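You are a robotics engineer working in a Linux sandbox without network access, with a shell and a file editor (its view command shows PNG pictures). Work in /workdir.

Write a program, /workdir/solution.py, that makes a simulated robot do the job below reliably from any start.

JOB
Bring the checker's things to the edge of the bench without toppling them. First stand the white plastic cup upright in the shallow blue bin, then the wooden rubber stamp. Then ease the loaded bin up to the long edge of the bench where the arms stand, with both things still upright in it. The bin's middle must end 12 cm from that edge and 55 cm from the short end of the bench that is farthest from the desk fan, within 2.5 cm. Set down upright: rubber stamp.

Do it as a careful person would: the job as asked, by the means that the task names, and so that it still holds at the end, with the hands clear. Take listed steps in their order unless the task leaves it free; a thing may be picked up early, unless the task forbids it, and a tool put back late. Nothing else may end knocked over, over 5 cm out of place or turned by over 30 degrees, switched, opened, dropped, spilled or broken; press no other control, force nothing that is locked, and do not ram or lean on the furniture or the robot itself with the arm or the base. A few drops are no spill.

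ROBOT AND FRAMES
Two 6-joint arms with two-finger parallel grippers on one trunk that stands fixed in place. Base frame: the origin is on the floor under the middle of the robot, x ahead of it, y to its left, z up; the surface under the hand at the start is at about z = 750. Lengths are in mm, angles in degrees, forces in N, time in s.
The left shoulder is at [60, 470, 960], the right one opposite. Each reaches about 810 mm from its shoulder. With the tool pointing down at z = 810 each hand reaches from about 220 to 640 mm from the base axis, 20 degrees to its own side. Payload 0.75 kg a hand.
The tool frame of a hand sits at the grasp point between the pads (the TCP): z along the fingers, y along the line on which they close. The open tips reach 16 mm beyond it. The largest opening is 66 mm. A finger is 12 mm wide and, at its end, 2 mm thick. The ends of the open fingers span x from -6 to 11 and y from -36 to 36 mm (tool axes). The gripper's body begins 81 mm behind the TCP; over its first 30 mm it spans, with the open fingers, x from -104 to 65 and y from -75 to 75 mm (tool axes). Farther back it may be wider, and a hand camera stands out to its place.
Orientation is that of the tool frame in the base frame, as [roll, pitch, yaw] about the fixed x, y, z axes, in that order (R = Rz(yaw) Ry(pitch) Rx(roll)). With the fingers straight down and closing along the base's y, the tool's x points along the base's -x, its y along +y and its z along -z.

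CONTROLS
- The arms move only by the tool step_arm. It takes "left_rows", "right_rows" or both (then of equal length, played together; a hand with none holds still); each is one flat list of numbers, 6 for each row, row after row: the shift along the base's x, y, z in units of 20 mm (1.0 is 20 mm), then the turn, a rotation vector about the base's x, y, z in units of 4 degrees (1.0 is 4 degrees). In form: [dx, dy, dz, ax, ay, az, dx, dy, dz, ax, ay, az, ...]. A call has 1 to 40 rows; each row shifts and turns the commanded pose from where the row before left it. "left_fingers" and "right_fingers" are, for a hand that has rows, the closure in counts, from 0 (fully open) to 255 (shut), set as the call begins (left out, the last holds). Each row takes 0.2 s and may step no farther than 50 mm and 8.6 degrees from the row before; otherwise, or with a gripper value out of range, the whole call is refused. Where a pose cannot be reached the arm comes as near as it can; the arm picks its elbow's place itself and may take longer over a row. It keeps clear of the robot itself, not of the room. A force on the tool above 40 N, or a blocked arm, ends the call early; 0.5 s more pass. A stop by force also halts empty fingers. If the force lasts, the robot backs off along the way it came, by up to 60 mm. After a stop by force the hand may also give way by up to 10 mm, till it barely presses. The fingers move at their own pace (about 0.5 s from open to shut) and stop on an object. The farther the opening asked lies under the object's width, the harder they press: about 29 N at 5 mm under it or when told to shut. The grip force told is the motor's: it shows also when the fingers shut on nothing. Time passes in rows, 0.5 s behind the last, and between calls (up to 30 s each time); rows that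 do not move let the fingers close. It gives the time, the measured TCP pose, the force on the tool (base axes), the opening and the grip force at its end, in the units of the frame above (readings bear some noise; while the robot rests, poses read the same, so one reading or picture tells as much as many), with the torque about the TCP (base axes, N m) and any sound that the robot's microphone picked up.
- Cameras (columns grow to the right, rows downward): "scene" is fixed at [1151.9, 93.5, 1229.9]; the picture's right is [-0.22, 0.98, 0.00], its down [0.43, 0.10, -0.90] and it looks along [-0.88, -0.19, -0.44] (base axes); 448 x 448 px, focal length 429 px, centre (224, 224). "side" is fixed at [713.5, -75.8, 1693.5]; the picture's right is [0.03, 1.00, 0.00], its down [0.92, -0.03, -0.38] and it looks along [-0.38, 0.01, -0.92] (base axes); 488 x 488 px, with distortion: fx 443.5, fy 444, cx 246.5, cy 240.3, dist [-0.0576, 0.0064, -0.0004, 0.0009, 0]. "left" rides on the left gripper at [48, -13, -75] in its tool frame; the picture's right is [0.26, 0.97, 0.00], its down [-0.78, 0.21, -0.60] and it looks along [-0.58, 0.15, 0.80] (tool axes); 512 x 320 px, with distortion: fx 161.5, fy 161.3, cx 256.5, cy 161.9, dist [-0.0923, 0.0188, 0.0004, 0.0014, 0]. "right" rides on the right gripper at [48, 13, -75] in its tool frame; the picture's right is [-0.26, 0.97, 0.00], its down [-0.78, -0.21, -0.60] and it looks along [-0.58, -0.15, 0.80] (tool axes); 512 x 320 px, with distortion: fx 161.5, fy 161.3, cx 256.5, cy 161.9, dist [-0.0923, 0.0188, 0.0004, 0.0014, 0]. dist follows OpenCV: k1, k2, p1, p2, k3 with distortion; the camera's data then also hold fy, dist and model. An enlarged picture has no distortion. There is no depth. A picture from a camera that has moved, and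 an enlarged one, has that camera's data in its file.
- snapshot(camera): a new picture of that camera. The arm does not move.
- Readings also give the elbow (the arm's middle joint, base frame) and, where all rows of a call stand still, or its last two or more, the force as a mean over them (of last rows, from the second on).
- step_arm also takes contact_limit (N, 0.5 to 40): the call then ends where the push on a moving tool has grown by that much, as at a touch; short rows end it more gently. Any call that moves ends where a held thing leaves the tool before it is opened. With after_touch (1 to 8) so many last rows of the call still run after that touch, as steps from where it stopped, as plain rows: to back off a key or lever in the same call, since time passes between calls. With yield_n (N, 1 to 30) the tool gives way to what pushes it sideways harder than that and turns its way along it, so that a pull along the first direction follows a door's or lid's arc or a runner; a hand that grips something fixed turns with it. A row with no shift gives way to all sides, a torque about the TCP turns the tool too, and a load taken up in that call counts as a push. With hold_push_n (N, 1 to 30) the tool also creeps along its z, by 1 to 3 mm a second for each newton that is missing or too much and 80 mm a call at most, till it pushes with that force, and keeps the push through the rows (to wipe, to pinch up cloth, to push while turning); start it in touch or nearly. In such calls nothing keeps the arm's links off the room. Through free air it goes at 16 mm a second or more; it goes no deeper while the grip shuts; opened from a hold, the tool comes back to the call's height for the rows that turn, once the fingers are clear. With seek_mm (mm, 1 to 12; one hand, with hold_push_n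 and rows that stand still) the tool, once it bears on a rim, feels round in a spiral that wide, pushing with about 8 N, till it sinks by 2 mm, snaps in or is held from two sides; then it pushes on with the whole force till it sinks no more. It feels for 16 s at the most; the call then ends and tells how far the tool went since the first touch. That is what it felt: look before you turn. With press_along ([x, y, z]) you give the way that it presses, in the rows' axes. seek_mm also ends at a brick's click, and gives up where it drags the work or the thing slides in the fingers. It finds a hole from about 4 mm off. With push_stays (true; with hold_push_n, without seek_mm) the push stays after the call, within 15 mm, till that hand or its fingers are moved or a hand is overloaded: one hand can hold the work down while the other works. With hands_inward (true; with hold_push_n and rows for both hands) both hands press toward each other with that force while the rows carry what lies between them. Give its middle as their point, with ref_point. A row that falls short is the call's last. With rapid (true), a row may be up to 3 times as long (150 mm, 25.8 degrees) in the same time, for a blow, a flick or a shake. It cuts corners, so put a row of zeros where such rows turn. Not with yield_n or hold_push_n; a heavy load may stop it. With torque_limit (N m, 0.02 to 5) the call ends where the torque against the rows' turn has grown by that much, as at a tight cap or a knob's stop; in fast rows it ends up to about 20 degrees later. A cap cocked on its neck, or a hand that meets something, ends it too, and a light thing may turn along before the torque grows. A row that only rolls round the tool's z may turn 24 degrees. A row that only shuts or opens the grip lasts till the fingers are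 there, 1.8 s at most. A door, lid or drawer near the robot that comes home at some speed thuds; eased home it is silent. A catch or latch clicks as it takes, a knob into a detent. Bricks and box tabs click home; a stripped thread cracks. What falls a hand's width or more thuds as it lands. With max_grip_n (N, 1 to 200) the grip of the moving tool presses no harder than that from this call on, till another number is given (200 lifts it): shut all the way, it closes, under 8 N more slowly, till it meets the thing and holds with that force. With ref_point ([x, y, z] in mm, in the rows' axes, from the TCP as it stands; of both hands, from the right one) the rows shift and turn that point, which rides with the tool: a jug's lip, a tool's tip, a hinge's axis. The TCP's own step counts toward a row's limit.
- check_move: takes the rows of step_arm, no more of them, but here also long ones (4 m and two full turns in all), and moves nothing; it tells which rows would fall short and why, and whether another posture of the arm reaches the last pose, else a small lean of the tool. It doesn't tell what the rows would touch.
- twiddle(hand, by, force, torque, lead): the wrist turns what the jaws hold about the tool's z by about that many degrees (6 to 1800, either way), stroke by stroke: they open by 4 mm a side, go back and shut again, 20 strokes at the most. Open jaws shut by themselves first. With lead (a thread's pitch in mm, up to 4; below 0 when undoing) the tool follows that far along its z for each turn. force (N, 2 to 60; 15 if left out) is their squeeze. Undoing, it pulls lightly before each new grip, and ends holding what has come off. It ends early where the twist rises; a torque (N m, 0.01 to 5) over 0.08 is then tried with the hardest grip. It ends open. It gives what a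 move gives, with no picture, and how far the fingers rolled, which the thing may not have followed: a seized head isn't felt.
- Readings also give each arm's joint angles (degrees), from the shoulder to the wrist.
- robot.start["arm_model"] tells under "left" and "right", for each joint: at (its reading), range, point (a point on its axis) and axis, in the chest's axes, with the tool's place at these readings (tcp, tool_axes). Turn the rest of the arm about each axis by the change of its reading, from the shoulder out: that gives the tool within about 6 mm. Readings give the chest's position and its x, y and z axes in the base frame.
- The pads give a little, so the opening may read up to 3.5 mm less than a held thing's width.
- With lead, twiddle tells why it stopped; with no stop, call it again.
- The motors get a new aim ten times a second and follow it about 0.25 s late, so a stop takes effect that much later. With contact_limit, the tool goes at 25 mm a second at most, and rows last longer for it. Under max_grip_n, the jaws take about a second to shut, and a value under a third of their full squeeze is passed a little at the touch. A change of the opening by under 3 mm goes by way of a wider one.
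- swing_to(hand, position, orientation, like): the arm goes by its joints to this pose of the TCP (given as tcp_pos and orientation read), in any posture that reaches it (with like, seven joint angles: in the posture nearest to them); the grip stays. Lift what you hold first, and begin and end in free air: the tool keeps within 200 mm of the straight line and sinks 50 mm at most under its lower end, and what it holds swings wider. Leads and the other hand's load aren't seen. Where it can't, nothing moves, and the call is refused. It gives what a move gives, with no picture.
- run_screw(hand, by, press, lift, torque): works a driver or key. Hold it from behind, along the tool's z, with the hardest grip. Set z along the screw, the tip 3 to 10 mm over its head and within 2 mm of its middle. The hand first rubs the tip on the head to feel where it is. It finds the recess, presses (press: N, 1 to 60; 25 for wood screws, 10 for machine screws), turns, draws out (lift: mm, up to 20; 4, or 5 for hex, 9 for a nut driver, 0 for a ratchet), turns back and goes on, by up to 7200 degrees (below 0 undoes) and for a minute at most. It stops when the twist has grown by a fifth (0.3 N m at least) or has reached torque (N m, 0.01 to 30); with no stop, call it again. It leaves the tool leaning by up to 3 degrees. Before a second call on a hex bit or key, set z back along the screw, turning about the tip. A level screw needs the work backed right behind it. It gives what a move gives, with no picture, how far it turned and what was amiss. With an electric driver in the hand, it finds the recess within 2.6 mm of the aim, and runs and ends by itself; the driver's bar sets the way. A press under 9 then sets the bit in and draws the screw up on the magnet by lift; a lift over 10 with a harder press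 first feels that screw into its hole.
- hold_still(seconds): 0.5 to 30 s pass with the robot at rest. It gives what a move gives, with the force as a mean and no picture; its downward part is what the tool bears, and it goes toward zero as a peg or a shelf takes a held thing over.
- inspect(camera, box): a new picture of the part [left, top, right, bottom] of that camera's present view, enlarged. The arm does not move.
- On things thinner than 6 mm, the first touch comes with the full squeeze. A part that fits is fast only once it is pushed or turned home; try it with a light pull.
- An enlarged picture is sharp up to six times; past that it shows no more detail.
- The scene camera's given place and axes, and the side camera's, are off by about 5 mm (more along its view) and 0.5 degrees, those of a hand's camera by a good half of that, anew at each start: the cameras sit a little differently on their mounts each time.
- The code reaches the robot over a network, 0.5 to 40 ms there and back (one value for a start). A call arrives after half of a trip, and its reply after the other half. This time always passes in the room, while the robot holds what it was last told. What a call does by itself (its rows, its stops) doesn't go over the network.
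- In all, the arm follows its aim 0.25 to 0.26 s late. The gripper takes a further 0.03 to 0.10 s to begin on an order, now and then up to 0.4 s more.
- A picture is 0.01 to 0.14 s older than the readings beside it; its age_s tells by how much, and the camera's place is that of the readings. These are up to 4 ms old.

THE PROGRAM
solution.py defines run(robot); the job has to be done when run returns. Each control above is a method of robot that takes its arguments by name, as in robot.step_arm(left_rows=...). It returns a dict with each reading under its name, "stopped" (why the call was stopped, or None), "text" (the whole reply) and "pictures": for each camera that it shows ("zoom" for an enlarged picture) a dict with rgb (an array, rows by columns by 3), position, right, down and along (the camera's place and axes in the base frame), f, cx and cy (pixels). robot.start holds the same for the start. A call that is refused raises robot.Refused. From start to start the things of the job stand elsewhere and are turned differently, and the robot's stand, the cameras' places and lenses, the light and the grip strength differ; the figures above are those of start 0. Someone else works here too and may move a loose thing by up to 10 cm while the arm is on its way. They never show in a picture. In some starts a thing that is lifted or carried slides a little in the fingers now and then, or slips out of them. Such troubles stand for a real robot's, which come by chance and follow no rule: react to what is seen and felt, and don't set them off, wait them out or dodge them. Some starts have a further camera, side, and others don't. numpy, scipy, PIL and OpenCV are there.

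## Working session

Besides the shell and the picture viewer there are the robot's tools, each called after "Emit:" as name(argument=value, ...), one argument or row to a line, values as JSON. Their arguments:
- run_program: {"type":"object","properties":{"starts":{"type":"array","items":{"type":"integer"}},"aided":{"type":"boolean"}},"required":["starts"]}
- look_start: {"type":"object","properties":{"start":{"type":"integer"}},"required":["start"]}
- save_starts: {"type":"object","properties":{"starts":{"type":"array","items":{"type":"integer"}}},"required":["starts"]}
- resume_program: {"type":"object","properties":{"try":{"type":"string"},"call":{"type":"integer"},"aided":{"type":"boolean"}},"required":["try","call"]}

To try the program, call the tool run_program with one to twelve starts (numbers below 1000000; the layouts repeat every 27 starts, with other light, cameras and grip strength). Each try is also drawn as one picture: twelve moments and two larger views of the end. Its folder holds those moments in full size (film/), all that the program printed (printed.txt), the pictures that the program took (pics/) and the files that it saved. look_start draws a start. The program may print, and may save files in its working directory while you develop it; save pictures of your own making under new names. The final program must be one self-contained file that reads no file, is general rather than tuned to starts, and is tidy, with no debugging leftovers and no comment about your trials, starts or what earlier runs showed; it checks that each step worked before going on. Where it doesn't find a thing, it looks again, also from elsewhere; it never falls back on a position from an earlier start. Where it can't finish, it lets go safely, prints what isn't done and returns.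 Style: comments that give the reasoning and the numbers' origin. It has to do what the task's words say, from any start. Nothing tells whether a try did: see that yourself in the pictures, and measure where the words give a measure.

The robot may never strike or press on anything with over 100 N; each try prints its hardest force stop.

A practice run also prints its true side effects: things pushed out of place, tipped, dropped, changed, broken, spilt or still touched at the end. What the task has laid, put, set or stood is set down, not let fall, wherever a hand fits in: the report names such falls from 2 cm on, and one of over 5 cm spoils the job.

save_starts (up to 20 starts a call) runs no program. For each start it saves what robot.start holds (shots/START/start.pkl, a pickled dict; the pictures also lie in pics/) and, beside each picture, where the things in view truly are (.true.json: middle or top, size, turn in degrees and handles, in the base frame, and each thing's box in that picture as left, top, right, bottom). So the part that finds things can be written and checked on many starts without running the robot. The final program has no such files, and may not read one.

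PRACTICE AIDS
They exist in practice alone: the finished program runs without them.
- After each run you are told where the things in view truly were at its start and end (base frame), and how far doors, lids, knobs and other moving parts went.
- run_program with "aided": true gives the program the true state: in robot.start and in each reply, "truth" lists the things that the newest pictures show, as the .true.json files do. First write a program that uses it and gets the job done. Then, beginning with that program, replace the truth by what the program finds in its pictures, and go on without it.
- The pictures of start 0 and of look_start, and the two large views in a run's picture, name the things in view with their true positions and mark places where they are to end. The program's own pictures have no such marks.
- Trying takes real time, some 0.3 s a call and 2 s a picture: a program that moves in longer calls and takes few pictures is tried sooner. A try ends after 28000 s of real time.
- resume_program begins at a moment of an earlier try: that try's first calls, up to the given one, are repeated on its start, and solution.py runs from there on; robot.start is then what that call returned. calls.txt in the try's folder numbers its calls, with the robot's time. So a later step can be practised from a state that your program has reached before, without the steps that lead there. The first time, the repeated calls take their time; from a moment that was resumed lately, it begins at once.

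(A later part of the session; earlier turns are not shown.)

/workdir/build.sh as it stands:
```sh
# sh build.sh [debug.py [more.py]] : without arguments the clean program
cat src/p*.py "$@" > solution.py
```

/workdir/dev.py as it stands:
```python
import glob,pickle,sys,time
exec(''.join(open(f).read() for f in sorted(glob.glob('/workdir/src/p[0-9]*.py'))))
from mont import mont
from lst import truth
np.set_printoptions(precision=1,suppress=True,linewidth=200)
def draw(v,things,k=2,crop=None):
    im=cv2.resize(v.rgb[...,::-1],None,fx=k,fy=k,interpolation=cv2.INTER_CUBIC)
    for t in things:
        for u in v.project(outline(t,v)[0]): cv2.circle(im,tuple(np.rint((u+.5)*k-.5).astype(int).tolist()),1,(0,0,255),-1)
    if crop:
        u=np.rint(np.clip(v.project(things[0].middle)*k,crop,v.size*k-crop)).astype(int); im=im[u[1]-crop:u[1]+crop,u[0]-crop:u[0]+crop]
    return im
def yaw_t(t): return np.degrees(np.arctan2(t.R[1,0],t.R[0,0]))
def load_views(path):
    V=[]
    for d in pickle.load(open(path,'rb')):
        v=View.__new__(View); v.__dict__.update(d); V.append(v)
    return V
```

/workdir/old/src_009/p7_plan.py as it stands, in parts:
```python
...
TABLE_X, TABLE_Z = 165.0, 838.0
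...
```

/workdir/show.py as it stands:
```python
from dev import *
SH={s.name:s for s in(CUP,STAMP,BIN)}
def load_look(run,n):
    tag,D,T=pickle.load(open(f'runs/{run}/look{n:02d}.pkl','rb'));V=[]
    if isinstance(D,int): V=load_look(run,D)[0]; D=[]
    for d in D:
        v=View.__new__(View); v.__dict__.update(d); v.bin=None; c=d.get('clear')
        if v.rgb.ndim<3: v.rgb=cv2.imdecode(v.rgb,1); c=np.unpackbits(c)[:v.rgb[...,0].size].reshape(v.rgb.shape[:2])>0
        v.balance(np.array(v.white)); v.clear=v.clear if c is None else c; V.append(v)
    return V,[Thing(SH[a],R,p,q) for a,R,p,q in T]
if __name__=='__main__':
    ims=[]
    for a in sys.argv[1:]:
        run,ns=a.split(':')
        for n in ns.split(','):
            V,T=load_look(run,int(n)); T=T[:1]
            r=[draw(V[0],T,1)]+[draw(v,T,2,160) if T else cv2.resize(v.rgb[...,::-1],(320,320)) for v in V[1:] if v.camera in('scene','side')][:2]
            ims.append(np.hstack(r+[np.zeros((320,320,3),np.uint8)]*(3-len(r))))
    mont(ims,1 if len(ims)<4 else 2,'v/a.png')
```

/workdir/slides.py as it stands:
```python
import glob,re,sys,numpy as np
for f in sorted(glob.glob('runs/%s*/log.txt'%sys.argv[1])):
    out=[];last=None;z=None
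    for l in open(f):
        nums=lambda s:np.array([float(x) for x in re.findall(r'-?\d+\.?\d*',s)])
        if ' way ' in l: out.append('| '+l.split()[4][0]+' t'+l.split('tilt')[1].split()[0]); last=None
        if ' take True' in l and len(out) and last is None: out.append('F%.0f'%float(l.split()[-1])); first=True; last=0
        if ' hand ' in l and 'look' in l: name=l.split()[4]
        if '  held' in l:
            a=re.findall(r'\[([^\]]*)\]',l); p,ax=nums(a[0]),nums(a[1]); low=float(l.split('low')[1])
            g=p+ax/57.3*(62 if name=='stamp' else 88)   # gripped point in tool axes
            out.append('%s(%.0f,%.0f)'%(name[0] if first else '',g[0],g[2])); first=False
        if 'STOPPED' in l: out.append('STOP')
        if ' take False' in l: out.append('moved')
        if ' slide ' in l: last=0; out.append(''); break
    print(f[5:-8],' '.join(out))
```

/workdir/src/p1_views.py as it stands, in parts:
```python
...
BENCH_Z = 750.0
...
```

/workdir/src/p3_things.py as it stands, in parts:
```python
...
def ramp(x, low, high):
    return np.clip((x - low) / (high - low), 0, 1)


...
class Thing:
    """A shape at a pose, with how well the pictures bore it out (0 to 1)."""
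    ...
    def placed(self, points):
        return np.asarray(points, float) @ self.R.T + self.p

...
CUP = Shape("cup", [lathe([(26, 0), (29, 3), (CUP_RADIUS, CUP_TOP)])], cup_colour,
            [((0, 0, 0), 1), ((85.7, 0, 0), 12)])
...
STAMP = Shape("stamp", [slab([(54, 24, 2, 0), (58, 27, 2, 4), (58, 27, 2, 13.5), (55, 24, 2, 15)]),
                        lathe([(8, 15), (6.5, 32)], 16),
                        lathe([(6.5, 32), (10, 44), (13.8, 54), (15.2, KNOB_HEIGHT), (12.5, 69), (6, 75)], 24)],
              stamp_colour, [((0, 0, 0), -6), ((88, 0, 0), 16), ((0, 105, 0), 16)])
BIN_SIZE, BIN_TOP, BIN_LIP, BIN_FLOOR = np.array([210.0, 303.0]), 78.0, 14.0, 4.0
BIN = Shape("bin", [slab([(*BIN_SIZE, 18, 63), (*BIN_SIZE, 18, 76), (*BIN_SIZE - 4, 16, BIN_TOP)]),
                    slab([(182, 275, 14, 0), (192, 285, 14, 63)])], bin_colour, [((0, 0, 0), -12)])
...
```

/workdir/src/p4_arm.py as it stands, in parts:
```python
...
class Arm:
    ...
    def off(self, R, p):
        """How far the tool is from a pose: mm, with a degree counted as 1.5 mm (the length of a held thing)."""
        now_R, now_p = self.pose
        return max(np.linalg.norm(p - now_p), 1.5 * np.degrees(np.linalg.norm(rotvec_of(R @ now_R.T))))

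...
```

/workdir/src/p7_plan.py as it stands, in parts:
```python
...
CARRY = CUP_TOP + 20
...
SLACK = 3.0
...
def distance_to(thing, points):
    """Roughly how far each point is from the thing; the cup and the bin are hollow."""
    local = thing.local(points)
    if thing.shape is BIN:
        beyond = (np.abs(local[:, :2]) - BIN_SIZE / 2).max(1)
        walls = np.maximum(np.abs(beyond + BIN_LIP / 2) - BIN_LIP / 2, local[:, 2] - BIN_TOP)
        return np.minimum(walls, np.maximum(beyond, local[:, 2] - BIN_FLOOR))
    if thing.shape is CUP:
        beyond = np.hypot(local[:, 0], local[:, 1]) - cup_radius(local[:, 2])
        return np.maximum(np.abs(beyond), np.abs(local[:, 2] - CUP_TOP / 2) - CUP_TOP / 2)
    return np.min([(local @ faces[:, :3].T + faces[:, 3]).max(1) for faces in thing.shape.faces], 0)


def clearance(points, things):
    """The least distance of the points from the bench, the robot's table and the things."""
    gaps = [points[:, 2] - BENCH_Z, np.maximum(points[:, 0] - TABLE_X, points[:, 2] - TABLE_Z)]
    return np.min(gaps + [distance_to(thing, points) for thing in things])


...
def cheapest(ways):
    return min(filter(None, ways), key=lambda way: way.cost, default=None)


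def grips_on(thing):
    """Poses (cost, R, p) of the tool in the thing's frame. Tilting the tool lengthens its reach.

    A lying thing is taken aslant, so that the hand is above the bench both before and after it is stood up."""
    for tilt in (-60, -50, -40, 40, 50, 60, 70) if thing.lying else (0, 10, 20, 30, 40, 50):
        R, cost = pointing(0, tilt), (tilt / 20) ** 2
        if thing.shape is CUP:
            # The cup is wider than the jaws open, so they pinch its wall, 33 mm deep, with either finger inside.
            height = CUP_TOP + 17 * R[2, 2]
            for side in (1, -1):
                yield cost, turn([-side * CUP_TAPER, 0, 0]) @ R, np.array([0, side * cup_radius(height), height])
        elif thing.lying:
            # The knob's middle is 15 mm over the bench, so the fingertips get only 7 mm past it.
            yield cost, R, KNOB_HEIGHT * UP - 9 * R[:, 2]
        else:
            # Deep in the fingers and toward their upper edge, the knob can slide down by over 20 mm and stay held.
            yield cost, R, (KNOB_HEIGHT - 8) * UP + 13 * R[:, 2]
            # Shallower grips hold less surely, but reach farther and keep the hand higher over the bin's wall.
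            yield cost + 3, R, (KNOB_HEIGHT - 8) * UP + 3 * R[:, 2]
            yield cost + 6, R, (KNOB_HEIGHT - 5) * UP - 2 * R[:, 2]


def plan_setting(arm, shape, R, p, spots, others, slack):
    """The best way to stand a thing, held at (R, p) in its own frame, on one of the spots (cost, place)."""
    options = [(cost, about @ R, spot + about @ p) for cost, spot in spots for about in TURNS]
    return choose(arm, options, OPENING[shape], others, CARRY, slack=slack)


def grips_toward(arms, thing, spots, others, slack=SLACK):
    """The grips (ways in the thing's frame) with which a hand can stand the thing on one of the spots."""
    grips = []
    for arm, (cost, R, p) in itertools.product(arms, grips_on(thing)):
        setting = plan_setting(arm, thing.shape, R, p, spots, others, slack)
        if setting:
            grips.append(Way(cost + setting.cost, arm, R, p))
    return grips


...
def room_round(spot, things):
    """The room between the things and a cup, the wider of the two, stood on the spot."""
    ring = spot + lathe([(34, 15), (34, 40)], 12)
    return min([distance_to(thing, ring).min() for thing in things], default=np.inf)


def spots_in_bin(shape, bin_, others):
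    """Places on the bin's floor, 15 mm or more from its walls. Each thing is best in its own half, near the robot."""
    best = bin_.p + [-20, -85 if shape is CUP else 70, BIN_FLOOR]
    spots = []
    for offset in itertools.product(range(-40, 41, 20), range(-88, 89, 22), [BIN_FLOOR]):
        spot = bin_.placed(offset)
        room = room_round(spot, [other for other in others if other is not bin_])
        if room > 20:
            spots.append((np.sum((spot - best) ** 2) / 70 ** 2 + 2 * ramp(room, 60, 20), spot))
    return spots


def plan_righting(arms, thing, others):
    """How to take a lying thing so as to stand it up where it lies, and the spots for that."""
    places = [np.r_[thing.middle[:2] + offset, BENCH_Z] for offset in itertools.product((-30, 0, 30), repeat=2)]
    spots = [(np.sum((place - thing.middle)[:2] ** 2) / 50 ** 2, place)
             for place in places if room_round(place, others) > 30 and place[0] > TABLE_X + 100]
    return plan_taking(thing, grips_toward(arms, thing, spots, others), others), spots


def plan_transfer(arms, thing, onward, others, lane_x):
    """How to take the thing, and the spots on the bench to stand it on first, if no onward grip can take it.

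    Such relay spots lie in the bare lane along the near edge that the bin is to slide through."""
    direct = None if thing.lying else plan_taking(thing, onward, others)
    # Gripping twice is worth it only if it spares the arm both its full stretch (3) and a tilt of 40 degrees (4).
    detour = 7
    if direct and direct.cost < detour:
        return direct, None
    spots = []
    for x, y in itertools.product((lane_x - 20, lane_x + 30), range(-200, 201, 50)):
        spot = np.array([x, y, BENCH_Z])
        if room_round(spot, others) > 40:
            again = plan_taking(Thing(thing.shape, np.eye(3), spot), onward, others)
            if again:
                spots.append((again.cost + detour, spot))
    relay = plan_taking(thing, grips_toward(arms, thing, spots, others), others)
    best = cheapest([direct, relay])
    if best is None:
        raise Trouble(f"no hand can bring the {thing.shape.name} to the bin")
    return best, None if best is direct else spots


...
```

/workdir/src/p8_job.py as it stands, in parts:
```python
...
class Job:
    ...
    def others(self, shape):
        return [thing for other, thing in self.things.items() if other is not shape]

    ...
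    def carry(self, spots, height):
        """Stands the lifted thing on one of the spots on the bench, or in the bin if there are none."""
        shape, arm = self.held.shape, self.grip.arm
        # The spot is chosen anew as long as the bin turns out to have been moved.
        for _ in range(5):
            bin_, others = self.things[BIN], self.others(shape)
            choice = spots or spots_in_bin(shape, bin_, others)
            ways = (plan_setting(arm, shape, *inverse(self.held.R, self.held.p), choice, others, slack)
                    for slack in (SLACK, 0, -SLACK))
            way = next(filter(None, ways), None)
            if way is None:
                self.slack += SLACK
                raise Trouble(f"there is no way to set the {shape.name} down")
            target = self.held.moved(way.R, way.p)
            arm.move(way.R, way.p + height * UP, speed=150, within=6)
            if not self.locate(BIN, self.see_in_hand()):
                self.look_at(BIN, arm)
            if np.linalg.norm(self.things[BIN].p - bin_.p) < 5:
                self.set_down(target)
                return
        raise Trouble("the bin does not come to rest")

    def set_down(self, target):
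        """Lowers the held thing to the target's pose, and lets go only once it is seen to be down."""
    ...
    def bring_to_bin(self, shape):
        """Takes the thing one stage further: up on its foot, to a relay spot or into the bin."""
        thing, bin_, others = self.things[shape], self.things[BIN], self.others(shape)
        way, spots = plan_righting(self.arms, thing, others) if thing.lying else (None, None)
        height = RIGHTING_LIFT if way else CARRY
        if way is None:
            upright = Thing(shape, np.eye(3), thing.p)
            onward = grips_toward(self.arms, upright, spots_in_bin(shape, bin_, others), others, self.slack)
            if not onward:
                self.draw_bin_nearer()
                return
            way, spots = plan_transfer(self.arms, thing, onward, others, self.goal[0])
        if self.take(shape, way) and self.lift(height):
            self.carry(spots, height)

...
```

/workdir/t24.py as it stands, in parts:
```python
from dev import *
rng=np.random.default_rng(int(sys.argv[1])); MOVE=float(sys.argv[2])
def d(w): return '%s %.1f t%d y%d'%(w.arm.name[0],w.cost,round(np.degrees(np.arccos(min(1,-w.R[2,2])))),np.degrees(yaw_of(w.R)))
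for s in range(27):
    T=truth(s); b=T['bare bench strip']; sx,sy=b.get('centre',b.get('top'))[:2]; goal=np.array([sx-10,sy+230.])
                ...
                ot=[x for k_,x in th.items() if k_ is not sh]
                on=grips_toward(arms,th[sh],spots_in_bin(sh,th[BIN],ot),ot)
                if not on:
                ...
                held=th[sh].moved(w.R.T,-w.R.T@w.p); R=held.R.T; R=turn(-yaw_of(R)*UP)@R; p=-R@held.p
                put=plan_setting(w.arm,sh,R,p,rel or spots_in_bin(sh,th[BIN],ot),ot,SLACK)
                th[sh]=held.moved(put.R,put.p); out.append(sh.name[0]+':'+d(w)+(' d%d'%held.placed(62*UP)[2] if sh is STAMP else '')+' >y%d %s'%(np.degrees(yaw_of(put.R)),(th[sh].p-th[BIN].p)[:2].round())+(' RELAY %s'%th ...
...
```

```bash
cd /workdir && python3 - <<'EOF'
def sub(f,a,b,n=1):
    s=open(f).read(); assert s.count(a)>=1,(f,a); open(f,'w').write(s.replace(a,b) if n==0 else s.replace(a,b,n))
f='src/p7_plan.py'
s=open(f).read()
a=s.index('def spots_in_bin'); b=s.index('def plan_righting')
s=s[:a]+'''def free_in_bin(bin_, along, others):
    """Spots (cost, place) on the bin's floor, 15 mm or more from its walls, at these places along its length."""
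    spots = []
    for offset in itertools.product(range(-40, 41, 20), along, [BIN_FLOOR]):
        spot = bin_.placed(offset)
        room = room_round(spot, [other for other in others if other is not bin_])
        if room > 20:
            spots.append((2 * ramp(room, 60, 20), spot))
    return spots


def spots_in_bin(arms, shape, bin_, others):
    """The stamp may stand anywhere. The cup stands at one end, and bears the cost of getting the stamp past it."""
    if shape is STAMP:
        return free_in_bin(bin_, range(-88, 89, 22), others)
    spots = []
    for cost, spot in free_in_bin(bin_, (-88, 88), others):
        loaded = [bin_, Thing(CUP, np.eye(3), spot)]
        # Twice the slack, since the cup too will come out a little off.
        grip = cheapest(grips_toward(arms, STAMP, spots_in_bin(arms, STAMP, bin_, loaded), loaded, 2 * SLACK))
        spots.append((cost + (grip.cost if grip else 20), spot))
    return spots


'''+s[b:]
open(f,'w').write(s)
sub(f,'def grips_on(thing):','def grips_on(shape, lying):')
sub(f,'if thing.lying else (0, 10','if lying else (0, 10')
sub(f,'''        if thing.shape is CUP:
            # The cup is wider''','''        if shape is CUP:
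            # The cup is wider''')
sub(f,'        elif thing.lying:','        elif lying:')
sub(f,'def grips_toward(arms, thing, spots, others, slack=SLACK):','def grips_toward(arms, shape, spots, others, slack=SLACK, lying=False):')
sub(f,'grips_on(thing)):\n        setting = plan_setting(arm, thing.shape,','grips_on(shape, lying)):\n        setting = plan_setting(arm, shape,')
sub(f,'grips_toward(arms, thing, spots, others), others), spots','grips_toward(arms, thing.shape, spots, others, lying=True), others), spots')
sub(f,'grips_toward(arms, thing, spots, others), others)','grips_toward(arms, thing.shape, spots, others, lying=thing.lying), others)')
sub(f,'''    gaps = [points[:, 2] - BENCH_Z, np.maximum(points[:, 0] - TABLE_X, points[:, 2] - TABLE_Z)]
    return np.min(gaps + [distance_to(thing, points) for thing in things])''','''    # Nothing reaches higher than the cup, so higher points need not be tried.
    points = points[points[:, 2] < BENCH_Z + CARRY]
    gaps = [points[:, 2] - BENCH_Z, np.maximum(points[:, 0] - TABLE_X, points[:, 2] - TABLE_Z)]
    return np.min(gaps + [distance_to(thing, points) for thing in things], initial=np.inf)''')
sub(f,'''    if direct and direct.cost < detour:
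''','''    if direct and direct.cost < cheapest(onward).cost + detour:
''')
f='src/p8_job.py'
sub(f,'''        """Stands the lifted thing on one of the spots on the bench, or in the bin if there are none."""''','''        """Stands the lifted thing on the best of the spots."""''')
sub(f,'''            choice = spots or spots_in_bin(shape, bin_, others)
''','')
sub(f,'self.held.p), choice, others, slack)','self.held.p), spots, others, slack)')
sub(f,'''                self.set_down(target)
                return
''','''                self.set_down(target)
                return
            spots = spots_in_bin(self.arms, shape, self.things[BIN], self.others(shape))
''')
sub(f,'''            upright = Thing(shape, np.eye(3), thing.p)
            onward = grips_toward(self.arms, upright, spots_in_bin(shape, bin_, others), others, self.slack)
''','''            in_bin = spots_in_bin(self.arms, shape, bin_, others)
            onward = grips_toward(self.arms, shape, in_bin, others, self.slack)
''')
sub(f,'''            way, spots = plan_transfer(self.arms, thing, onward, others, self.goal[0])
''','''            way, relay = plan_transfer(self.arms, thing, onward, others, self.goal[0])
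            spots = relay or in_bin
''')
f='t24.py'
sub(f,'on=grips_toward(arms,th[sh],spots_in_bin(sh,th[BIN],ot),ot)','ib=spots_in_bin(arms,sh,th[BIN],ot); on=grips_toward(arms,sh,ib,ot)')
sub(f,'rel or spots_in_bin(sh,th[BIN],ot)','rel or ib')
sub(f,'for s in range(27):','for s in eval(os.environ.get("L","range(27)")):')
sub(f,'from dev import *','from dev import *\nimport os')
EOF
L='range(14)' python3 t24.py 0 0 > /tmp/a.txt & L='range(14,27)' python3 t24.py 0 0 > /tmp/b.txt; wait; cat /tmp/a.txt /tmp/b.txt | sed 's/| b:.*|/|/'
```

```text
0 | c:r 4.2 t20 y27 >y59 [-20. -88.] | s:l 2.5 t20 y-38 d-20 >y-15 [-40.  66.] | 5
1 | c:r 0.9 t11 y7 >y59 [ 20. -88.] | s:l 7.7 t10 y-44 d-20 >y-60 [-227.  171.] RELAY [340.   0.] | s:r 0.5 t10 y59 d-20 >y29 [-40.  22.] | 5
2 | c:r 3.9 t20 y18 >y59 [ 40. -88.] | s:l 6.7 t30 y-39 d-9 >y-45 [-20.  66.] | 5
3 | c:r 2.4 t11 y56 >y59 [  0. -88.] | s:l 8.5 t0 y-44 d-21 >y-59 [-238.  193.] RELAY [340.  50.] | s:r 1.5 t20 y59 d-20 >y14 [-40.  22.] | 5
4 | c:r 8.3 t40 y26 >y29 [-40.  88.] | s:l 9.4 t10 y-23 d-20 >y-59 [-227.   82.] RELAY [390.   0.] | s:r 1.7 t20 y59 d-20 >y15 [-40. -66.] | 6
5 | c:r 3.8 t30 y23 >y15 [-40.  88.] | s:r 4.6 t40 y60 d-19 >y15 [ 20. -22.] | 4
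6 | c:r 2.4 t20 y55 >y59 [-20. -88.] | s:l 1.2 t20 y-50 d-20 >y-15 [-40.  66.] | 5
7 | c:r 3.6 t30 y11 >y14 [-40.  88.] | s:r 0.7 t10 y54 d-20 >y30 [-40. -66.] | 4
8 | c:r 6.0 t40 y45 >y29 [-40.  88.] | s:l 8.1 t0 y-37 d-20 >y-59 [-271.  158.] RELAY [340.  50.] | s:r 1.1 t20 y60 d-20 >y14 [-40. -66.] | 6
9 | c:r 9.5 t50 y31 >y30 [-40.  88.] | s:r 6.1 t40 y59 d-19 >y29 [ 20. -22.] | 4
10 | c:r 1.9 t11 y60 >y59 [-20. -88.] | s:l 1.5 t20 y-46 d-20 >y-75 [-20.  88.] | 5
11 | c:r 3.9 t20 y23 >y59 [ 40. -88.] | s:r 1.9 t20 y54 d-20 >y15 [-40.   0.] | 4
12 | c:r 4.7 t30 y44 >y15 [-40.  88.] | s:r 4.6 t40 y48 d-19 >y29 [ 20. -22.] | 4
13 | c:r 3.6 t20 y38 >y75 [-20. -88.] | s:l 1.1 t20 y-15 d-20 >y-15 [-40.  66.] | 5
14 | c:r 3.7 t30 y32 >y59 [-20. -88.] | s:l 1.2 t20 y-17 d-20 >y-15 [-40.  66.] | 5
15 | c:r 4.8 t20 y26 >y59 [ 40. -88.] | s:r 3.5 t20 y58 d-20 >y14 [-40.   0.] | 5
16 | c:r 0.3 t4 y22 >y29 [-20. -88.] | s:r 3.6 t30 y60 d-19 >y45 [ 0. 88.] | 4
17 | c:r 4.3 t11 y36 >y75 [-20. -88.] | s:l 3.0 t20 y-34 d-20 >y-14 [-40.  66.] | 5
18 | c:r 3.0 t11 y28 >y75 [-20. -88.] | s:l 2.0 t20 y-47 d-20 >y-14 [-40.  66.] | 5
19 | c:r 0.7 t11 y50 >y45 [ 20. -88.] | s:l 7.6 t10 y-32 d-20 >y-59 [-210.  155.] RELAY [340.   0.] | s:r 0.4 t10 y60 d-20 >y29 [-40.  22.] | 5
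20 | c:r 6.8 t40 y3 >y15 [-40.  88.] | s:l 8.3 t0 y-33 d-20 >y-60 [-285.  161.] RELAY [340.  50.] | s:r 1.3 t20 y59 d-20 >y15 [-40. -66.] | 6
21 | c:r 3.8 t20 y38 >y75 [-20. -88.] | s:l 1.4 t20 y-89 d-20 >y-15 [-40.  66.] | 5
22 | c:r 2.2 t11 y23 >y59 [  0. -88.] | s:l 8.5 t0 y-15 d-21 >y-59 [-296.  209.] RELAY [290.  50.] | s:r 1.5 t20 y60 d-20 >y14 [-40.  22.] | 5
23 | c:r 1.4 t11 y25 >y59 [ 20. -88.] | s:l 8.1 t0 y-43 d-21 >y-59 [-236.  217.] RELAY [340.  50.] | s:r 1.0 t20 y60 d-20 >y14 [-40.  22.] | 5
24 | c:l 5.6 t30 y-78 >y-59 [-20.  88.] | s:r 7.3 t50 y60 d-18 >y45 [ 20. -22.] | 5
25 | c:r 2.9 t11 y52 >y75 [-20. -88.] | s:l 2.2 t20 y-36 d-20 >y-14 [-40.  66.] | 5
26 | c:r 0.4 t4 y48 >y29 [-40. -88.] | s:r 2.1 t20 y55 d-20 >y29 [-20.  44.] | 3
```

```bash
cd /workdir && python3 - <<'EOF'
def sub(f,a,b,n=1):
    s=open(f).read(); assert s.count(a)>=1,(f,a); open(f,'w').write(s.replace(a,b) if n==0 else s.replace(a,b,n))
f='src/p7_plan.py'
s=open(f).read()
a=s.index('def free_in_bin'); b=s.index('def plan_righting')
s=s[:a]+'''def free_in_bin(bin_, others, along=range(-88, 89, 22)):
    """Spots (cost, place) on the bin's floor, 15 mm or more from its walls, at these places along its length."""
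    spots = []
    for offset in itertools.product(range(-40, 41, 20), along, [BIN_FLOOR]):
        spot = bin_.placed(offset)
        room = room_round(spot, [other for other in others if other is not bin_])
        if room > 20:
            spots.append((2 * ramp(room, 60, 20), spot))
    return spots


def spots_in_bin(arms, shape, things):
    """The stamp may stand on any free spot. The cup goes to the end away from the stamp, which need not then be
    carried over it, and each of its spots bears the cost of the stamp's way in."""
    bin_ = things[BIN]
    if shape is STAMP:
        return free_in_bin(bin_, [things[CUP]])
    end = np.copysign(88, (things[CUP].p - things[STAMP].p) @ bin_.R[:, 1])
    spots = []
    for cost, spot in free_in_bin(bin_, [things[STAMP]], [end]):
        loaded = [bin_, Thing(CUP, np.eye(3), spot)]
        # Twice the slack, since the cup too will come out a little off; 20 is above the cost of any grip.
        grip = cheapest(grips_toward(arms, STAMP, free_in_bin(bin_, loaded), loaded, 2 * SLACK))
        spots.append((cost + (grip.cost if grip else 20), spot))
    return spots


'''+s[b:]
open(f,'w').write(s)
f='src/p8_job.py'
sub(f,'spots_in_bin(self.arms, shape, self.things[BIN], self.others(shape))','spots_in_bin(self.arms, shape, self.things)')
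sub(f,'spots_in_bin(self.arms, shape, bin_, others)','spots_in_bin(self.arms, shape, self.things)')
sub(f,'thing, bin_, others = self.things[shape], self.things[BIN], self.others(shape)','thing, others = self.things[shape], self.others(shape)')
sub('t24.py','spots_in_bin(arms,sh,th[BIN],ot)','spots_in_bin(arms,sh,th)')
EOF
L='range(14)' python3 t24.py 0 0 > /tmp/a.txt & L='range(14,27)' python3 t24.py 0 0 > /tmp/b.txt; wait; cat /tmp/a.txt /tmp/b.txt | sed 's/| b:.*|/|/' | grep -E "^(2|4|5|7|8|9|12|20|24) "; for m in CUP STAMP; do for s in 1 2; do python3 t24.py $s 100 $m > /tmp/t24_$m$s.txt & done; wait; done; grep -H -E '!!!|pull' /tmp/t24_[CS]*[12].txt | cut -c1-220; cat /tmp/t24_[CS]*[12].txt | grep -oE "[cs]:[lr] [0-9.]+ t[0-9]+( y-?[0-9]+ d-?[0-9]+)?" | awk '{print substr($1,1,1),$3,$5}' | sort | uniq -c
```

```text
2 | c:r 3.9 t20 y18 >y59 [ 40. -88.] | s:l 6.7 t30 y-39 d-9 >y-45 [-20.  66.] | 4
4 | c:r 8.9 t30 y26 >y45 [ 40. -88.] | s:l 11.8 t10 y-23 d-20 >y-59 [-227.   82.] RELAY [390.   0.] | s:r 4.1 t20 y59 d-20 >y15 [-40. -44.] | 4
5 | c:r 3.9 t11 y38 >y29 [-40. -88.] | s:r 5.4 t40 y60 d-19 >y29 [20. 44.] | 3
7 | c:r 3.8 t11 y25 >y59 [-20. -88.] | s:r 3.1 t20 y54 d-20 >y14 [-40.  44.] | 3
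8 | c:r 6.5 t30 y61 >y45 [ 40. -88.] | s:l 10.0 t0 y-37 d-20 >y-59 [-271.  158.] RELAY [340.  50.] | s:r 3.0 t20 y60 d-20 >y14 [-40. -22.] | 5
9 | c:r 14.5 t30 y31 >y59 [ 40. -88.] | s:r 10.7 t30 y59 d-9 >y29 [-20. -22.] | 3
12 | c:r 5.0 t20 y44 >y45 [-20. -88.] | s:r 6.2 t40 y48 d-19 >y45 [20. 44.] | 3
20 | c:r 7.7 t30 y18 >y45 [ 40. -88.] | s:l 10.5 t0 y-33 d-20 >y-60 [-285.  161.] RELAY [340.  50.] | s:r 3.5 t20 y59 d-20 >y15 [-40. -44.] | 4
24 | c:r 6.6 t20 y56 >y75 [-20. -88.] | s:l 2.8 t20 y-45 d-20 >y-15 [-40.  66.] | 4
     44 c t11 
     36 c t20 
     20 c t30 
      8 c t4 
      5 s t0 d-20
     16 s t0 d-21
     23 s t10 d-20
     77 s t20 d-20
      6 s t30 d-19
      8 s t30 d-9
      5 s t40 d-19
      2 s t50 d-18
```

```bash
cd /workdir && sh build.sh debug.py
```

```text
(no output)
```

Emit:
run_program(
  starts=[31,36,35,29,39],
)

```text
start 31: the program ran to its end; ended at 285 s after 237 calls; force stops 0; side effects: none; picture: runs/015_start31/film.png
truly, at the start (base frame, mm): reject cup middle [328.0, -334.0, 800.0], turned -3.0 degrees; shallow blue bin top [617.0, -82.0, 754.0], turned 180.0 degrees; rubber stamp middle [493.0, 209.0, 788.0], turned -69.0 degrees; shallow bin middle [617.0, -82.0, 789.0], turned 180.0 degrees; bare bench strip top [420.0, -100.0, 750.0], turned 90.0 degrees; dial middle [605.0, 250.0, 798.0], turned to 0.0 degrees (shut 0.0, open 355.0); clockwork timer middle [605.0, 250.0, 767.0], turned -110.0 degrees
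truly, at the end (base frame, mm): reject cup middle [457.0, 33.0, 804.0], turned 20.0 degrees; shallow blue bin top [411.0, 126.0, 754.0], turned 180.0 degrees; rubber stamp middle [369.0, 57.0, 792.0], turned -103.0 degrees; shallow bin middle [411.0, 126.0, 789.0], turned 180.0 degrees; bare bench strip top [420.0, -100.0, 750.0], turned 90.0 degrees
truly, parts that move: dial turns from 0 (shut) to 355 (open) degrees: 0 at the start, 0 to 0 on the way, 0 at the end; bench scale tare button slides from 0 (shut) to 2 (open) mm: -0 at the start, -0 to -0 on the way, -0 at the end
Done: cup and stamp stand in the bin at its place.
goal [409.3 124.2] bin [410.1 127.1]

start 36: the program ran to its end; ended at 297 s after 245 calls; force stops 0; side effects: none; picture: runs/015_start36/film.png
truly, at the start (base frame, mm): reject cup middle [395.0, -250.0, 800.0], turned 107.0 degrees; shallow blue bin top [599.0, -51.0, 754.0], turned 180.0 degrees; rubber stamp middle [340.0, 151.0, 788.0], turned -151.0 degrees; shallow bin middle [599.0, -51.0, 789.0], turned 180.0 degrees; bare bench strip top [370.0, -100.0, 750.0], turned 90.0 degrees; dial middle [555.0, 250.0, 798.0], turned to 0.0 degrees (shut 0.0, open 355.0); clockwork timer middle [555.0, 250.0, 767.0], turned -110.0 degrees
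truly, at the end (base frame, mm): reject cup middle [400.0, 35.0, 804.0], turned 122.0 degrees; shallow blue bin top [358.0, 128.0, 754.0], turned 178.0 degrees; rubber stamp middle [313.0, 60.0, 792.0], turned 163.0 degrees; shallow bin middle [358.0, 128.0, 789.0], turned 178.0 degrees; bare bench strip top [370.0, -100.0, 750.0], turned 90.0 degrees; ink pad middle [595.0, 535.0, 758.0], turned 90.0 degrees; batch card middle [570.0, 390.0, 751.0], turned 94.0 degrees; nozzle cap middle [635.0, -365.0, 838.0], turned 65.0 degrees
truly, parts that move: dial turns from 0 (shut) to 355 (open) degrees: 0 at the start, 0 to 0 on the way, 0 at the end; bench scale tare button slides from 0 (shut) to 2 (open) mm: -0 at the start, -0 to -0 on the way, -0 at the end
Done: cup and stamp stand in the bin at its place.
goal [355.8 124.9] bin [354.9 127.2]

start 35: the program ran to its end; ended at 310 s after 257 calls; force stops 1, the hardest at 40 N; side effects: none; picture: runs/015_start35/film.png
truly, at the start (base frame, mm): reject cup middle [294.0, -189.0, 800.0], turned -74.0 degrees; shallow blue bin top [611.0, -108.0, 754.0], turned 180.0 degrees; rubber stamp middle [359.0, 264.0, 788.0], turned 83.0 degrees; shallow bin middle [611.0, -108.0, 789.0], turned 180.0 degrees; bare bench strip top [370.0, -100.0, 750.0], turned 90.0 degrees; nozzle cap middle [635.0, -365.0, 838.0], turned 65.0 degrees; dial middle [555.0, 250.0, 798.0], turned to 0.0 degrees (shut 0.0, open 355.0); fresh glue bottle middle [635.0, -365.0, 798.0], turned 65.0 degrees; clockwork timer middle [555.0, 250.0, 767.0], turned -110.0 degrees; nozzle cap middle [700.0, -420.0, 838.0], turned 115.0 degrees; fresh glue bottle middle [700.0, -420.0, 798.0], turned 115.0 degrees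; batch card middle [570.0, 390.0, 751.0], turned 94.0 degrees
truly, at the end (base frame, mm): reject cup middle [382.0, 33.0, 804.0], turned -97.0 degrees; shallow blue bin top [356.0, 126.0, 754.0], turned 179.0 degrees; rubber stamp middle [315.0, 103.0, 792.0], turned 13.0 degrees; shallow bin middle [356.0, 126.0, 789.0], turned 179.0 degrees; bare bench strip top [370.0, -100.0, 750.0], turned 90.0 degrees; ink pad middle [595.0, 535.0, 758.0], turned 90.0 degrees; batch card middle [570.0, 390.0, 751.0], turned 94.0 degrees; nozzle cap middle [635.0, -365.0, 838.0], turned 65.0 degrees
truly, parts that move: dial turns from 0 (shut) to 355 (open) degrees: 0 at the start, 0 to 0 on the way, 0 at the end; bench scale tare button slides from 0 (shut) to 2 (open) mm: -0 at the start, -0 to -0 on the way, -0 at the end
Looking again: the cup does not come down
Looking again: a move was stopped: stopped in row 2 (right hand): the force on the tool passed its limit at 40 N (the readings are from after the stop); the commanded pose is now the measured one
Done: cup and stamp stand in the bin at its place.
goal [355.5 127.5] bin [352.8 127.3]

start 29: the program ran to its end; ended at 239 s after 192 calls; force stops 0; side effects: none; picture: runs/015_start29/film.png
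truly, at the start (base frame, mm): reject cup middle [477.0, -367.0, 800.0], turned -57.0 degrees; shallow blue bin top [545.0, -66.0, 754.0], turned 180.0 degrees; rubber stamp middle [337.0, 293.0, 788.0], turned 65.0 degrees; shallow bin middle [545.0, -66.0, 789.0], turned 180.0 degrees; bare bench strip top [370.0, -100.0, 750.0], turned 90.0 degrees; dial middle [555.0, 250.0, 798.0], turned to 0.0 degrees (shut 0.0, open 355.0); clockwork timer middle [555.0, 250.0, 767.0], turned -110.0 degrees; nozzle cap middle [635.0, -365.0, 838.0], turned 65.0 degrees; batch card middle [570.0, 390.0, 751.0], turned 94.0 degrees; fresh glue bottle middle [635.0, -365.0, 798.0], turned 65.0 degrees
truly, at the end (base frame, mm): reject cup middle [403.0, 40.0, 804.0], turned -14.0 degrees; shallow blue bin top [357.0, 131.0, 754.0], turned 179.0 degrees; rubber stamp middle [336.0, 202.0, 792.0], turned 58.0 degrees; shallow bin middle [357.0, 131.0, 789.0], turned 179.0 degrees; bare bench strip top [370.0, -100.0, 750.0], turned 90.0 degrees; bench scale tare button middle [579.0, -645.0, 769.0], slid to -0.0 (shut 0.0, open 2.0); ink pad middle [595.0, 535.0, 758.0], turned 90.0 degrees; batch card middle [570.0, 390.0, 751.0], turned 94.0 degrees; nozzle cap middle [635.0, -365.0, 838.0], turned 65.0 degrees
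truly, parts that move: dial turns from 0 (shut) to 355 (open) degrees: 0 at the start, 0 to 0 on the way, 0 at the end; bench scale tare button slides from 0 (shut) to 2 (open) mm: -0 at the start, -0 to -0 on the way, -0 at the end
Done: cup and stamp stand in the bin at its place.
goal [360.  129.1] bin [358.6 134.7]

start 39: the program ran to its end; ended at 247 s after 207 calls; force stops 0; side effects: none; picture: runs/015_start39/film.png
truly, at the start (base frame, mm): reject cup middle [304.0, -231.0, 800.0], turned -106.0 degrees; shallow blue bin top [633.0, -166.0, 754.0], turned 180.0 degrees; rubber stamp middle [457.0, 76.0, 788.0], turned 169.0 degrees; shallow bin middle [633.0, -166.0, 789.0], turned 180.0 degrees; bare bench strip top [370.0, -150.0, 750.0], turned 90.0 degrees; nozzle cap middle [635.0, -415.0, 838.0], turned 65.0 degrees; dial middle [555.0, 200.0, 798.0], turned to 0.0 degrees (shut 0.0, open 355.0); clockwork timer middle [555.0, 200.0, 767.0], turned -110.0 degrees; fresh glue bottle middle [635.0, -415.0, 798.0], turned 65.0 degrees; nozzle cap middle [700.0, -470.0, 838.0], turned 115.0 degrees; fresh glue bottle middle [700.0, -470.0, 798.0], turned 115.0 degrees; batch card middle [570.0, 340.0, 751.0], turned 94.0 degrees
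truly, at the end (base frame, mm): reject cup middle [332.0, -11.0, 804.0], turned -81.0 degrees; shallow blue bin top [355.0, 83.0, 754.0], turned 180.0 degrees; rubber stamp middle [374.0, 125.0, 792.0], turned 150.0 degrees; shallow bin middle [355.0, 83.0, 789.0], turned 180.0 degrees; bare bench strip top [370.0, -150.0, 750.0], turned 90.0 degrees; bench scale tare button middle [579.0, -695.0, 769.0], slid to -0.0 (shut 0.0, open 2.0); nozzle cap middle [635.0, -415.0, 838.0], turned 65.0 degrees; ink pad middle [595.0, 485.0, 758.0], turned 90.0 degrees
truly, parts that move: dial turns from 0 (shut) to 355 (open) degrees: 0 at the start, 0 to 0 on the way, 0 at the end; bench scale tare button slides from 0 (shut) to 2 (open) mm: -0 at the start, -0 to -0 on the way, -0 at the end
Done: cup and stamp stand in the bin at its place.
goal [359.2  81.9] bin [358.2  86.3]
```

```bash
cd /workdir && grep -v " reg \| edge \| fan " runs/015_start35/log.txt | sed -n '1,62p' | cut -c1-170; python3 slides.py 015; python3 slides.py 013
```

```text
  59 look 1 ok bin [ 608.8 -107.4  750. ] tilt 0.0 yaw 0.1 q 0.68;
  61 look 2 ok cup [ 290.5 -186.4  750. ] tilt 0.0 yaw 2.6 q 0.78;
  65 look 3 ok stamp [355.3 265.1 750. ] tilt 0.0 yaw 85.3 q 0.83;
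  88 way cost 6.4 right [ 260.  -170.6  835.3] yaw 63 tilt 30 
  95  move left [ 310.  560. 1060.] [-2.4 -0.2  0.8] [-1.  -0.3  0.6]
 103  move right [ 260.  -170.6  911.3] [-0.2  0.8  0.6] [ 0.2 -0.   0.1]
 107 look 4 ok cup [ 290.6 -187.7  750. ] tilt 0.0 yaw 3.0 q 0.84;
 110  move right [ 260.1 -171.8  891.3] [-0.5  1.   0.1] [-0.1 -0.2  0.5]
 113 look 5 ok cup [ 290.5 -187.7  750. ] tilt 0.0 yaw -2.4 q 0.84;
 115  move right [ 260.  -171.8  835.3] [-0.4  0.8  1.3] [-0.1 -0.1  0.2]
 119 look 6 ok cup [ 291.1 -187.3  750. ] tilt 0.0 yaw -7.8 q 0.84;
 121 take True 4.4 33.3
 127  move right [ 259.8 -171.2  861.3] [-0.5 -0.7 -2.2] [-0.3  0.3  0.4]
 130 look 7 hand cup [ 291.2 -186.7  776.2] tilt 1.2 yaw -7.6 q 0.74;
 130   held [ 41.8 -28.9  74.9] [-27.3  -4.2 -50.2] gap 4.4 slid 2.98 low 775.71
 134  move right [ 259.8 -171.2  956.3] [ 2.5  3.8 -0.6] [ 0.2 -0.  -0.2]
 136 look 8 hand cup [ 295.  -183.   873.2] tilt 2.4 yaw -8.8 q 0.71;
 136   held [ 41.4 -29.5  74.6] [-26.7  -3.9 -50.6] gap 4.4 slid 3.46 low 872.1
 136 lift True
 142  move right [ 607.  -167.8  957.1] [-0.   0.3  1.6] [ 0.1 -0.1 -0.1]
 146 look 9 hand cup [ 628.  -196.8  875.8] tilt 1.1 yaw -30.1 q 0.81;
 146   held [ 42.3 -30.8  72.9] [-27.5  -3.4 -50.2] gap 4.4 slid 4.32 low 875.41
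 146 look 10 ok bin [ 607.9 -105.5  750. ] tilt 0.0 yaw -0.1 q 0.73;
 153  move right [ 606.9 -167.2  856.3] [-1.5 -0.6 -3.6] [-0.2  0.4 -0.2]
 157 look 11 hand cup [ 627.5 -196.5  772.3] tilt 0.9 yaw -30.0 q 0.91;
 157   held [ 40.9 -31.4  71.5] [-27.5  -3.1 -50.2] gap 4.3 slid 5.87 low 772.02
 163  move right [ 606.6 -167.5  833.5] [2.3 1.4 5.4] [ 0.3 -0.9  0.2]
 165 look 12 hand cup [ 633.5 -193.2  760. ] tilt 1.6 yaw -29.7 q 0.91;
 165   held [ 39.6 -31.8  70.6] [-27.2  -2.8 -50.3] gap 4.3 slid 7.05 low 759.4
 172  move right [ 606.4 -167.7  832.3] [ 0.7 -0.1  6.5] [ 0.1 -0.3 -0.1]
 174 look 13 hand cup [ 630.7 -195.2  762. ] tilt 1.1 yaw -30.0 q 0.88;
 174   held [ 37.8 -32.2  68.8] [-27.   -2.6 -50.5] gap 4.5 slid 9.32 low 761.69
 181  move right [ 606.2 -167.9  830. ] [3.8 1.  8.5] [ 0.7 -0.9 -0. ]
 184 look 14 hand cup [ 633.8 -193.8  762.4] tilt 1.3 yaw -30.1 q 0.88;
 184   held [ 37.7 -32.4  67.8] [-27.2  -2.4 -50.3] gap 4.4 slid 10.14 low 762.01
 184 TROUBLE the cup does not come down
 187 STOPPED stopped in row 2 (right hand): the force on the tool passed its limit at 40 N (the readings are from after the stop); the commanded pose is now the measured 
 187 TROUBLE a move was stopped: stopped in row 2 (right hand): the force on the tool passed its limit at 40 N (the readings are from after the stop); the commanded pose 
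 190  move right [ 610.8 -167.2  895.1] [ -3.6  -0.  -21.9] [-0.7  2.  -0.1]
 192  move right [ 610.8 -167.2  915.1] [ 2.1  1.4 -0.3] [-0.1  0.1  0.2]
 198 look 15 ok bin [ 609.4 -106.5  750. ] tilt 0.0 yaw -179.8 q 0.72;
 199 look 16 ok cup [ 633.8 -198.9  754. ] tilt 0.0 yaw 1.7 q 0.93;
 199 look 17 ok stamp [355.5 265.9 750. ] tilt 0.0 yaw 84.8 q 0.80;
 201 way cost 10.4 left [355.5 265.9 791. ] yaw -35 tilt 0 RELAY
 205  move right [ 310. -560. 1060.] [-3.2  0.3 16.9] [ 2.  -1.2 -0.4]
 209  move left [355.5 265.9 900. ] [-1.1  0.7 -2.3] [-0.   0.5  0. ]
 213 look 18 ok stamp [355.6 265.4 750. ] tilt 0.0 yaw 84.3 q 0.81;
 215  move left [355.6 265.4 847. ] [-0.2  0.  -0.1] [ 0.1 -0.3 -0.4]
 219 look 19 ok stamp [355.7 265.3 750. ] tilt 0.0 yaw 84.2 q 0.82;
 221  move left [355.7 265.3 791. ] [ 0.4 -0.9  0.3] [0.  0.4 0.2]
 223 look 20 ok stamp [355.7 265.3 750. ] tilt 0.0 yaw 84.1 q 0.67;
 225 take True 24.2 33.3
 229  move left [356.  264.5 816. ] [ 0.   0.8 -0.4] [-0.2 -0.  -0.1]
 232 look 21 hand stamp [355.9 265.2 775. ] tilt 0.9 yaw 83.8 q 0.58;
 232   held [-0.   0.2 40.8] [ -0.3  -0.  -57.3] gap 24.0 slid 1.05 low 774.85
 235  move left [356.  264.5 911. ] [ 4.7 -2.8  0.3] [-0.3 -0.2  0. ]
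 237 look 22 hand stamp [361.  261.5 870.7] tilt 1.1 yaw 83.5 q 0.60;
 237   held [-0.3  0.2 40.6] [  0.1   0.1 -57.3] gap 24.0 slid 1.07 low 870.45
 237 lift True
 242  move left [335.2  50.1 910.6] [-0.4 -1.6  0.3] [ 0.  -0.1 -0.2]
 244 look 23 hand stamp [335.4  49.1 870.4] tilt 1.4 yaw 59.8 q 0.67;
 244   held [ 0.   0.2 40.6] [  0.7   0.1 -57.3] gap 24.0 slid 0.54 low 870.2
015_start29 | r t20 moved | r t20 F33 c(-2,-2) (-2,-2) (-1,-2) (-1,-4) (-1,-3) | l t30 F34 s(-5,-10) (-5,-10) (-6,-10) (-5,-8) (-5,-9) 
015_start31 | r t30 F25 c(0,0) (-0,-2) (1,-2) (-0,-5) (-0,-5) | l t10 F25 s(1,-22) (-0,-22) (0,-22) (1,-23) (5,-25) | r t20 F24 s(-3,-20) (1,-23) (1,-24) (-0,-22) (-2,-22) 
015_start35 | r t30 F33 c(-0,-2) (0,-3) (0,-4) (-1,-6) (-2,-7) (-4,-9) (-4,-9) STOP | l t0 F33 s(-0,-21) (-0,-21) (1,-21) (4,-23) (3,-22) | r t20 F33 s(-4,-20) (-4,-20) (-5,-20) (-5,-19) (-5,-19) 
015_start36 | r t30 moved | r t30 F33 c(-1,-4) (0,-5) (0,-5) (0,-6) (0,-6) | l t0 F33 s(2,-22) (2,-22) (1,-22) (2,-22) (2,-22) | r t20 F33 s(-3,-22) (-1,-21) (-3,-22) (-2,-19) (-3,-21) 
015_start39 | r t20 moved | r t20 F33 c(-2,-2) (-3,-5) (-2,-4) (-3,-4) (-3,-4) | r t40 F33 s(-5,-21) (-5,-22) (-4,-22) (-3,-21) (-3,-21) Traceback (most recent call last):
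  File "/workdir/slides.py", line 6, in <module>
    if ' way ' in l: out.append('| '+l.split()[4][0]+' t'+l.split('tilt')[1].split()[0]); last=None
                                                          ~~~~~~~~~~~~~~~^^^
IndexError: list index out of range
```

```bash
cd /workdir && sed -i "s/if ' way ' in l:/if ' way cost' in l:/" slides.py && python3 show.py 015_start35:11,12,14,16 && grep " reg " runs/015_start35/log.txt | awk '$1>140 && $1<200'; ls runs/015_start35/pics | wc -l
```

```text
 144  reg right [-1.3  0.2 -1.1] [-0.1 -0.  -0.1]
 155  reg right [0. 0. 0.] [0. 0. 0.]
 164  reg right [0. 0. 0.] [-0. -0. -0.]
 173  reg right [0. 0. 0.] [ 0. -0. -0.]
 182  reg right [0. 0. 0.] [-0. -0.  0.]
 195  reg left [-0.1 -0.3 -0.4] [ 0.2  0.  -0. ]
 196  reg right [0.2 0.  0.4] [-0.2  0.1  0. ]
282
```

View /workdir/v/a.png

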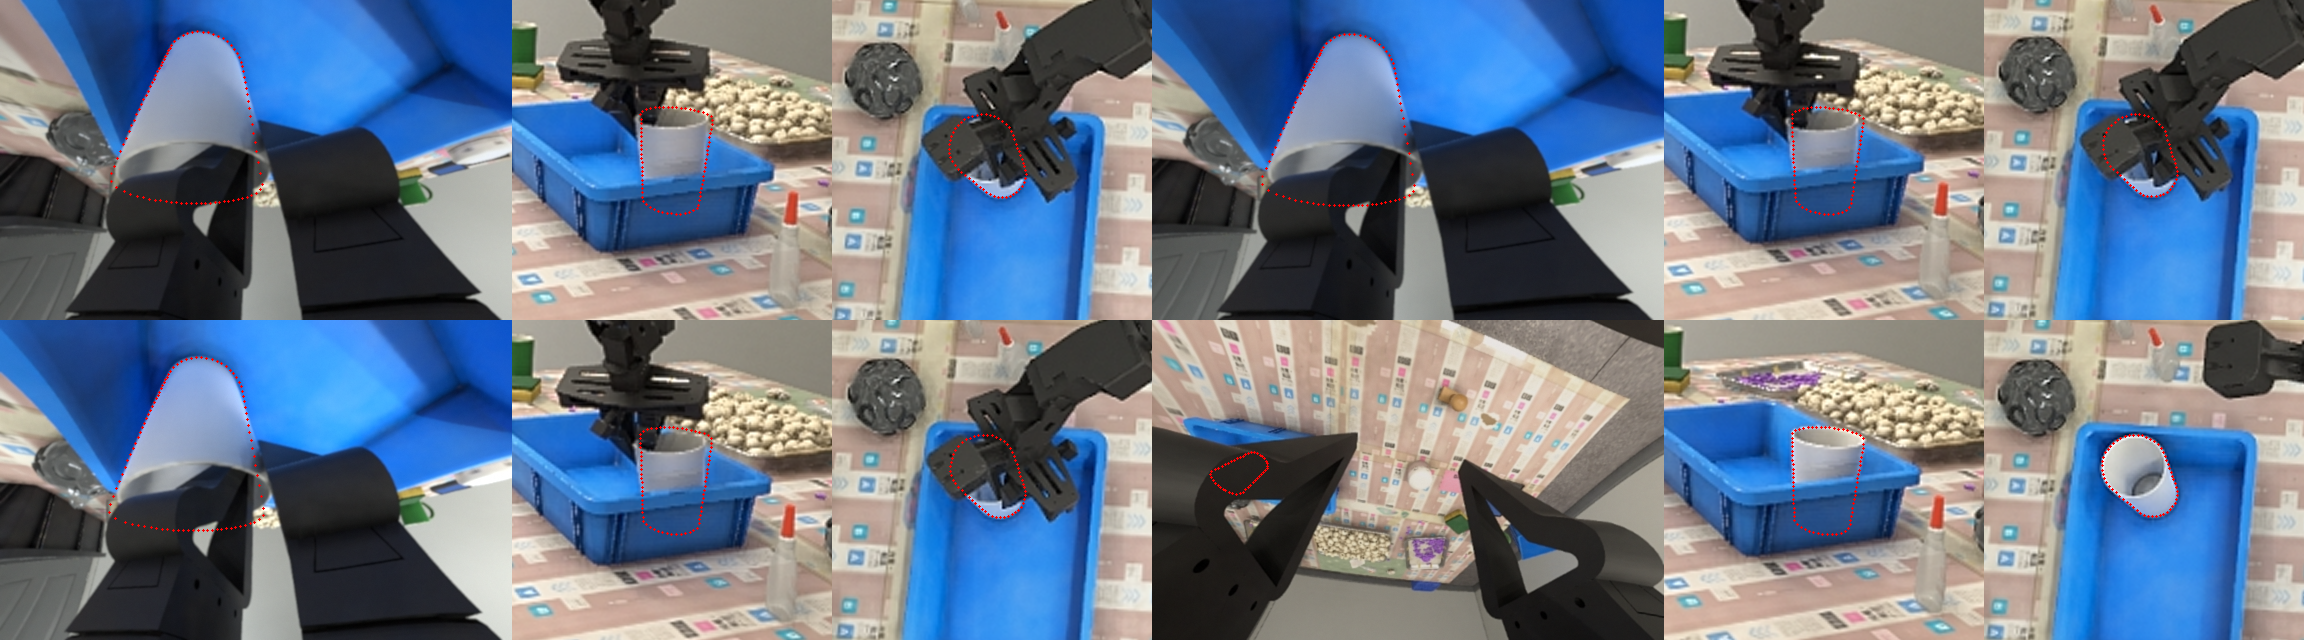

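```bash
cd /workdir && for f in runs/013_* runs/015_*; do echo $f $(grep -B3 "take True 2[0-9]" $f/log.txt | grep "ok stamp" | awk '{print $NF}') "|" $(grep "hand stamp" $f/log.txt | awk '{print $NF}' | head -12); done; python3 show.py 015_start35:20,21,24,25
```

```text
runs/013_start31 0.70; 0.60; 0.61; 0.62; 0.70; 0.67; 0.68; 0.70; 0.71; | 0.72; 0.74; 0.83; 0.79; 0.67; 0.68; 0.64; 0.70; 0.64; 0.65; 0.66; 0.68;
runs/013_start32 0.82; 0.80; | 0.81; 0.82; 0.80; 0.81; 0.80; 0.81; 0.68; 0.07; 0.00;
runs/013_start36 0.71; 0.74; 0.72; | 0.71; 0.69; 0.72; 0.70; 0.72; 0.71; 0.71; 0.70; 0.72; 0.69; 0.53; 0.61;
runs/013_start39 0.79; | 0.74; 0.76; 0.66; 0.54; 0.53;
runs/013_start46 0.72; 0.84; | 0.65; 0.68; 0.78; 0.80; 0.79; 0.80; 0.90; 0.60; 0.77; 0.77; 0.80;
runs/013_start47 0.85; 0.70; | 0.72; 0.76; 0.70; 0.73; 0.75; 0.72; 0.62; 0.55; 0.56; 0.30; 0.48; 0.47;
runs/015_start29 0.73; | 0.71; 0.72; 0.58; 0.67; 0.71;
runs/015_start31 0.69; 0.60; | 0.67; 0.66; 0.77; 0.71; 0.77; 0.60; 0.61; 0.50; 0.74; 0.80;
runs/015_start35 0.67; 0.81; | 0.58; 0.60; 0.67; 0.71; 0.74; 0.73; 0.73; 0.59; 0.84; 0.41;
runs/015_start36 0.78; 0.80; | 0.77; 0.83; 0.80; 0.84; 0.81; 0.82; 0.76; 0.76; 0.78; 0.54;
runs/015_start39 0.80; | 0.76; 0.77; 0.69; 0.68; 0.77;
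```

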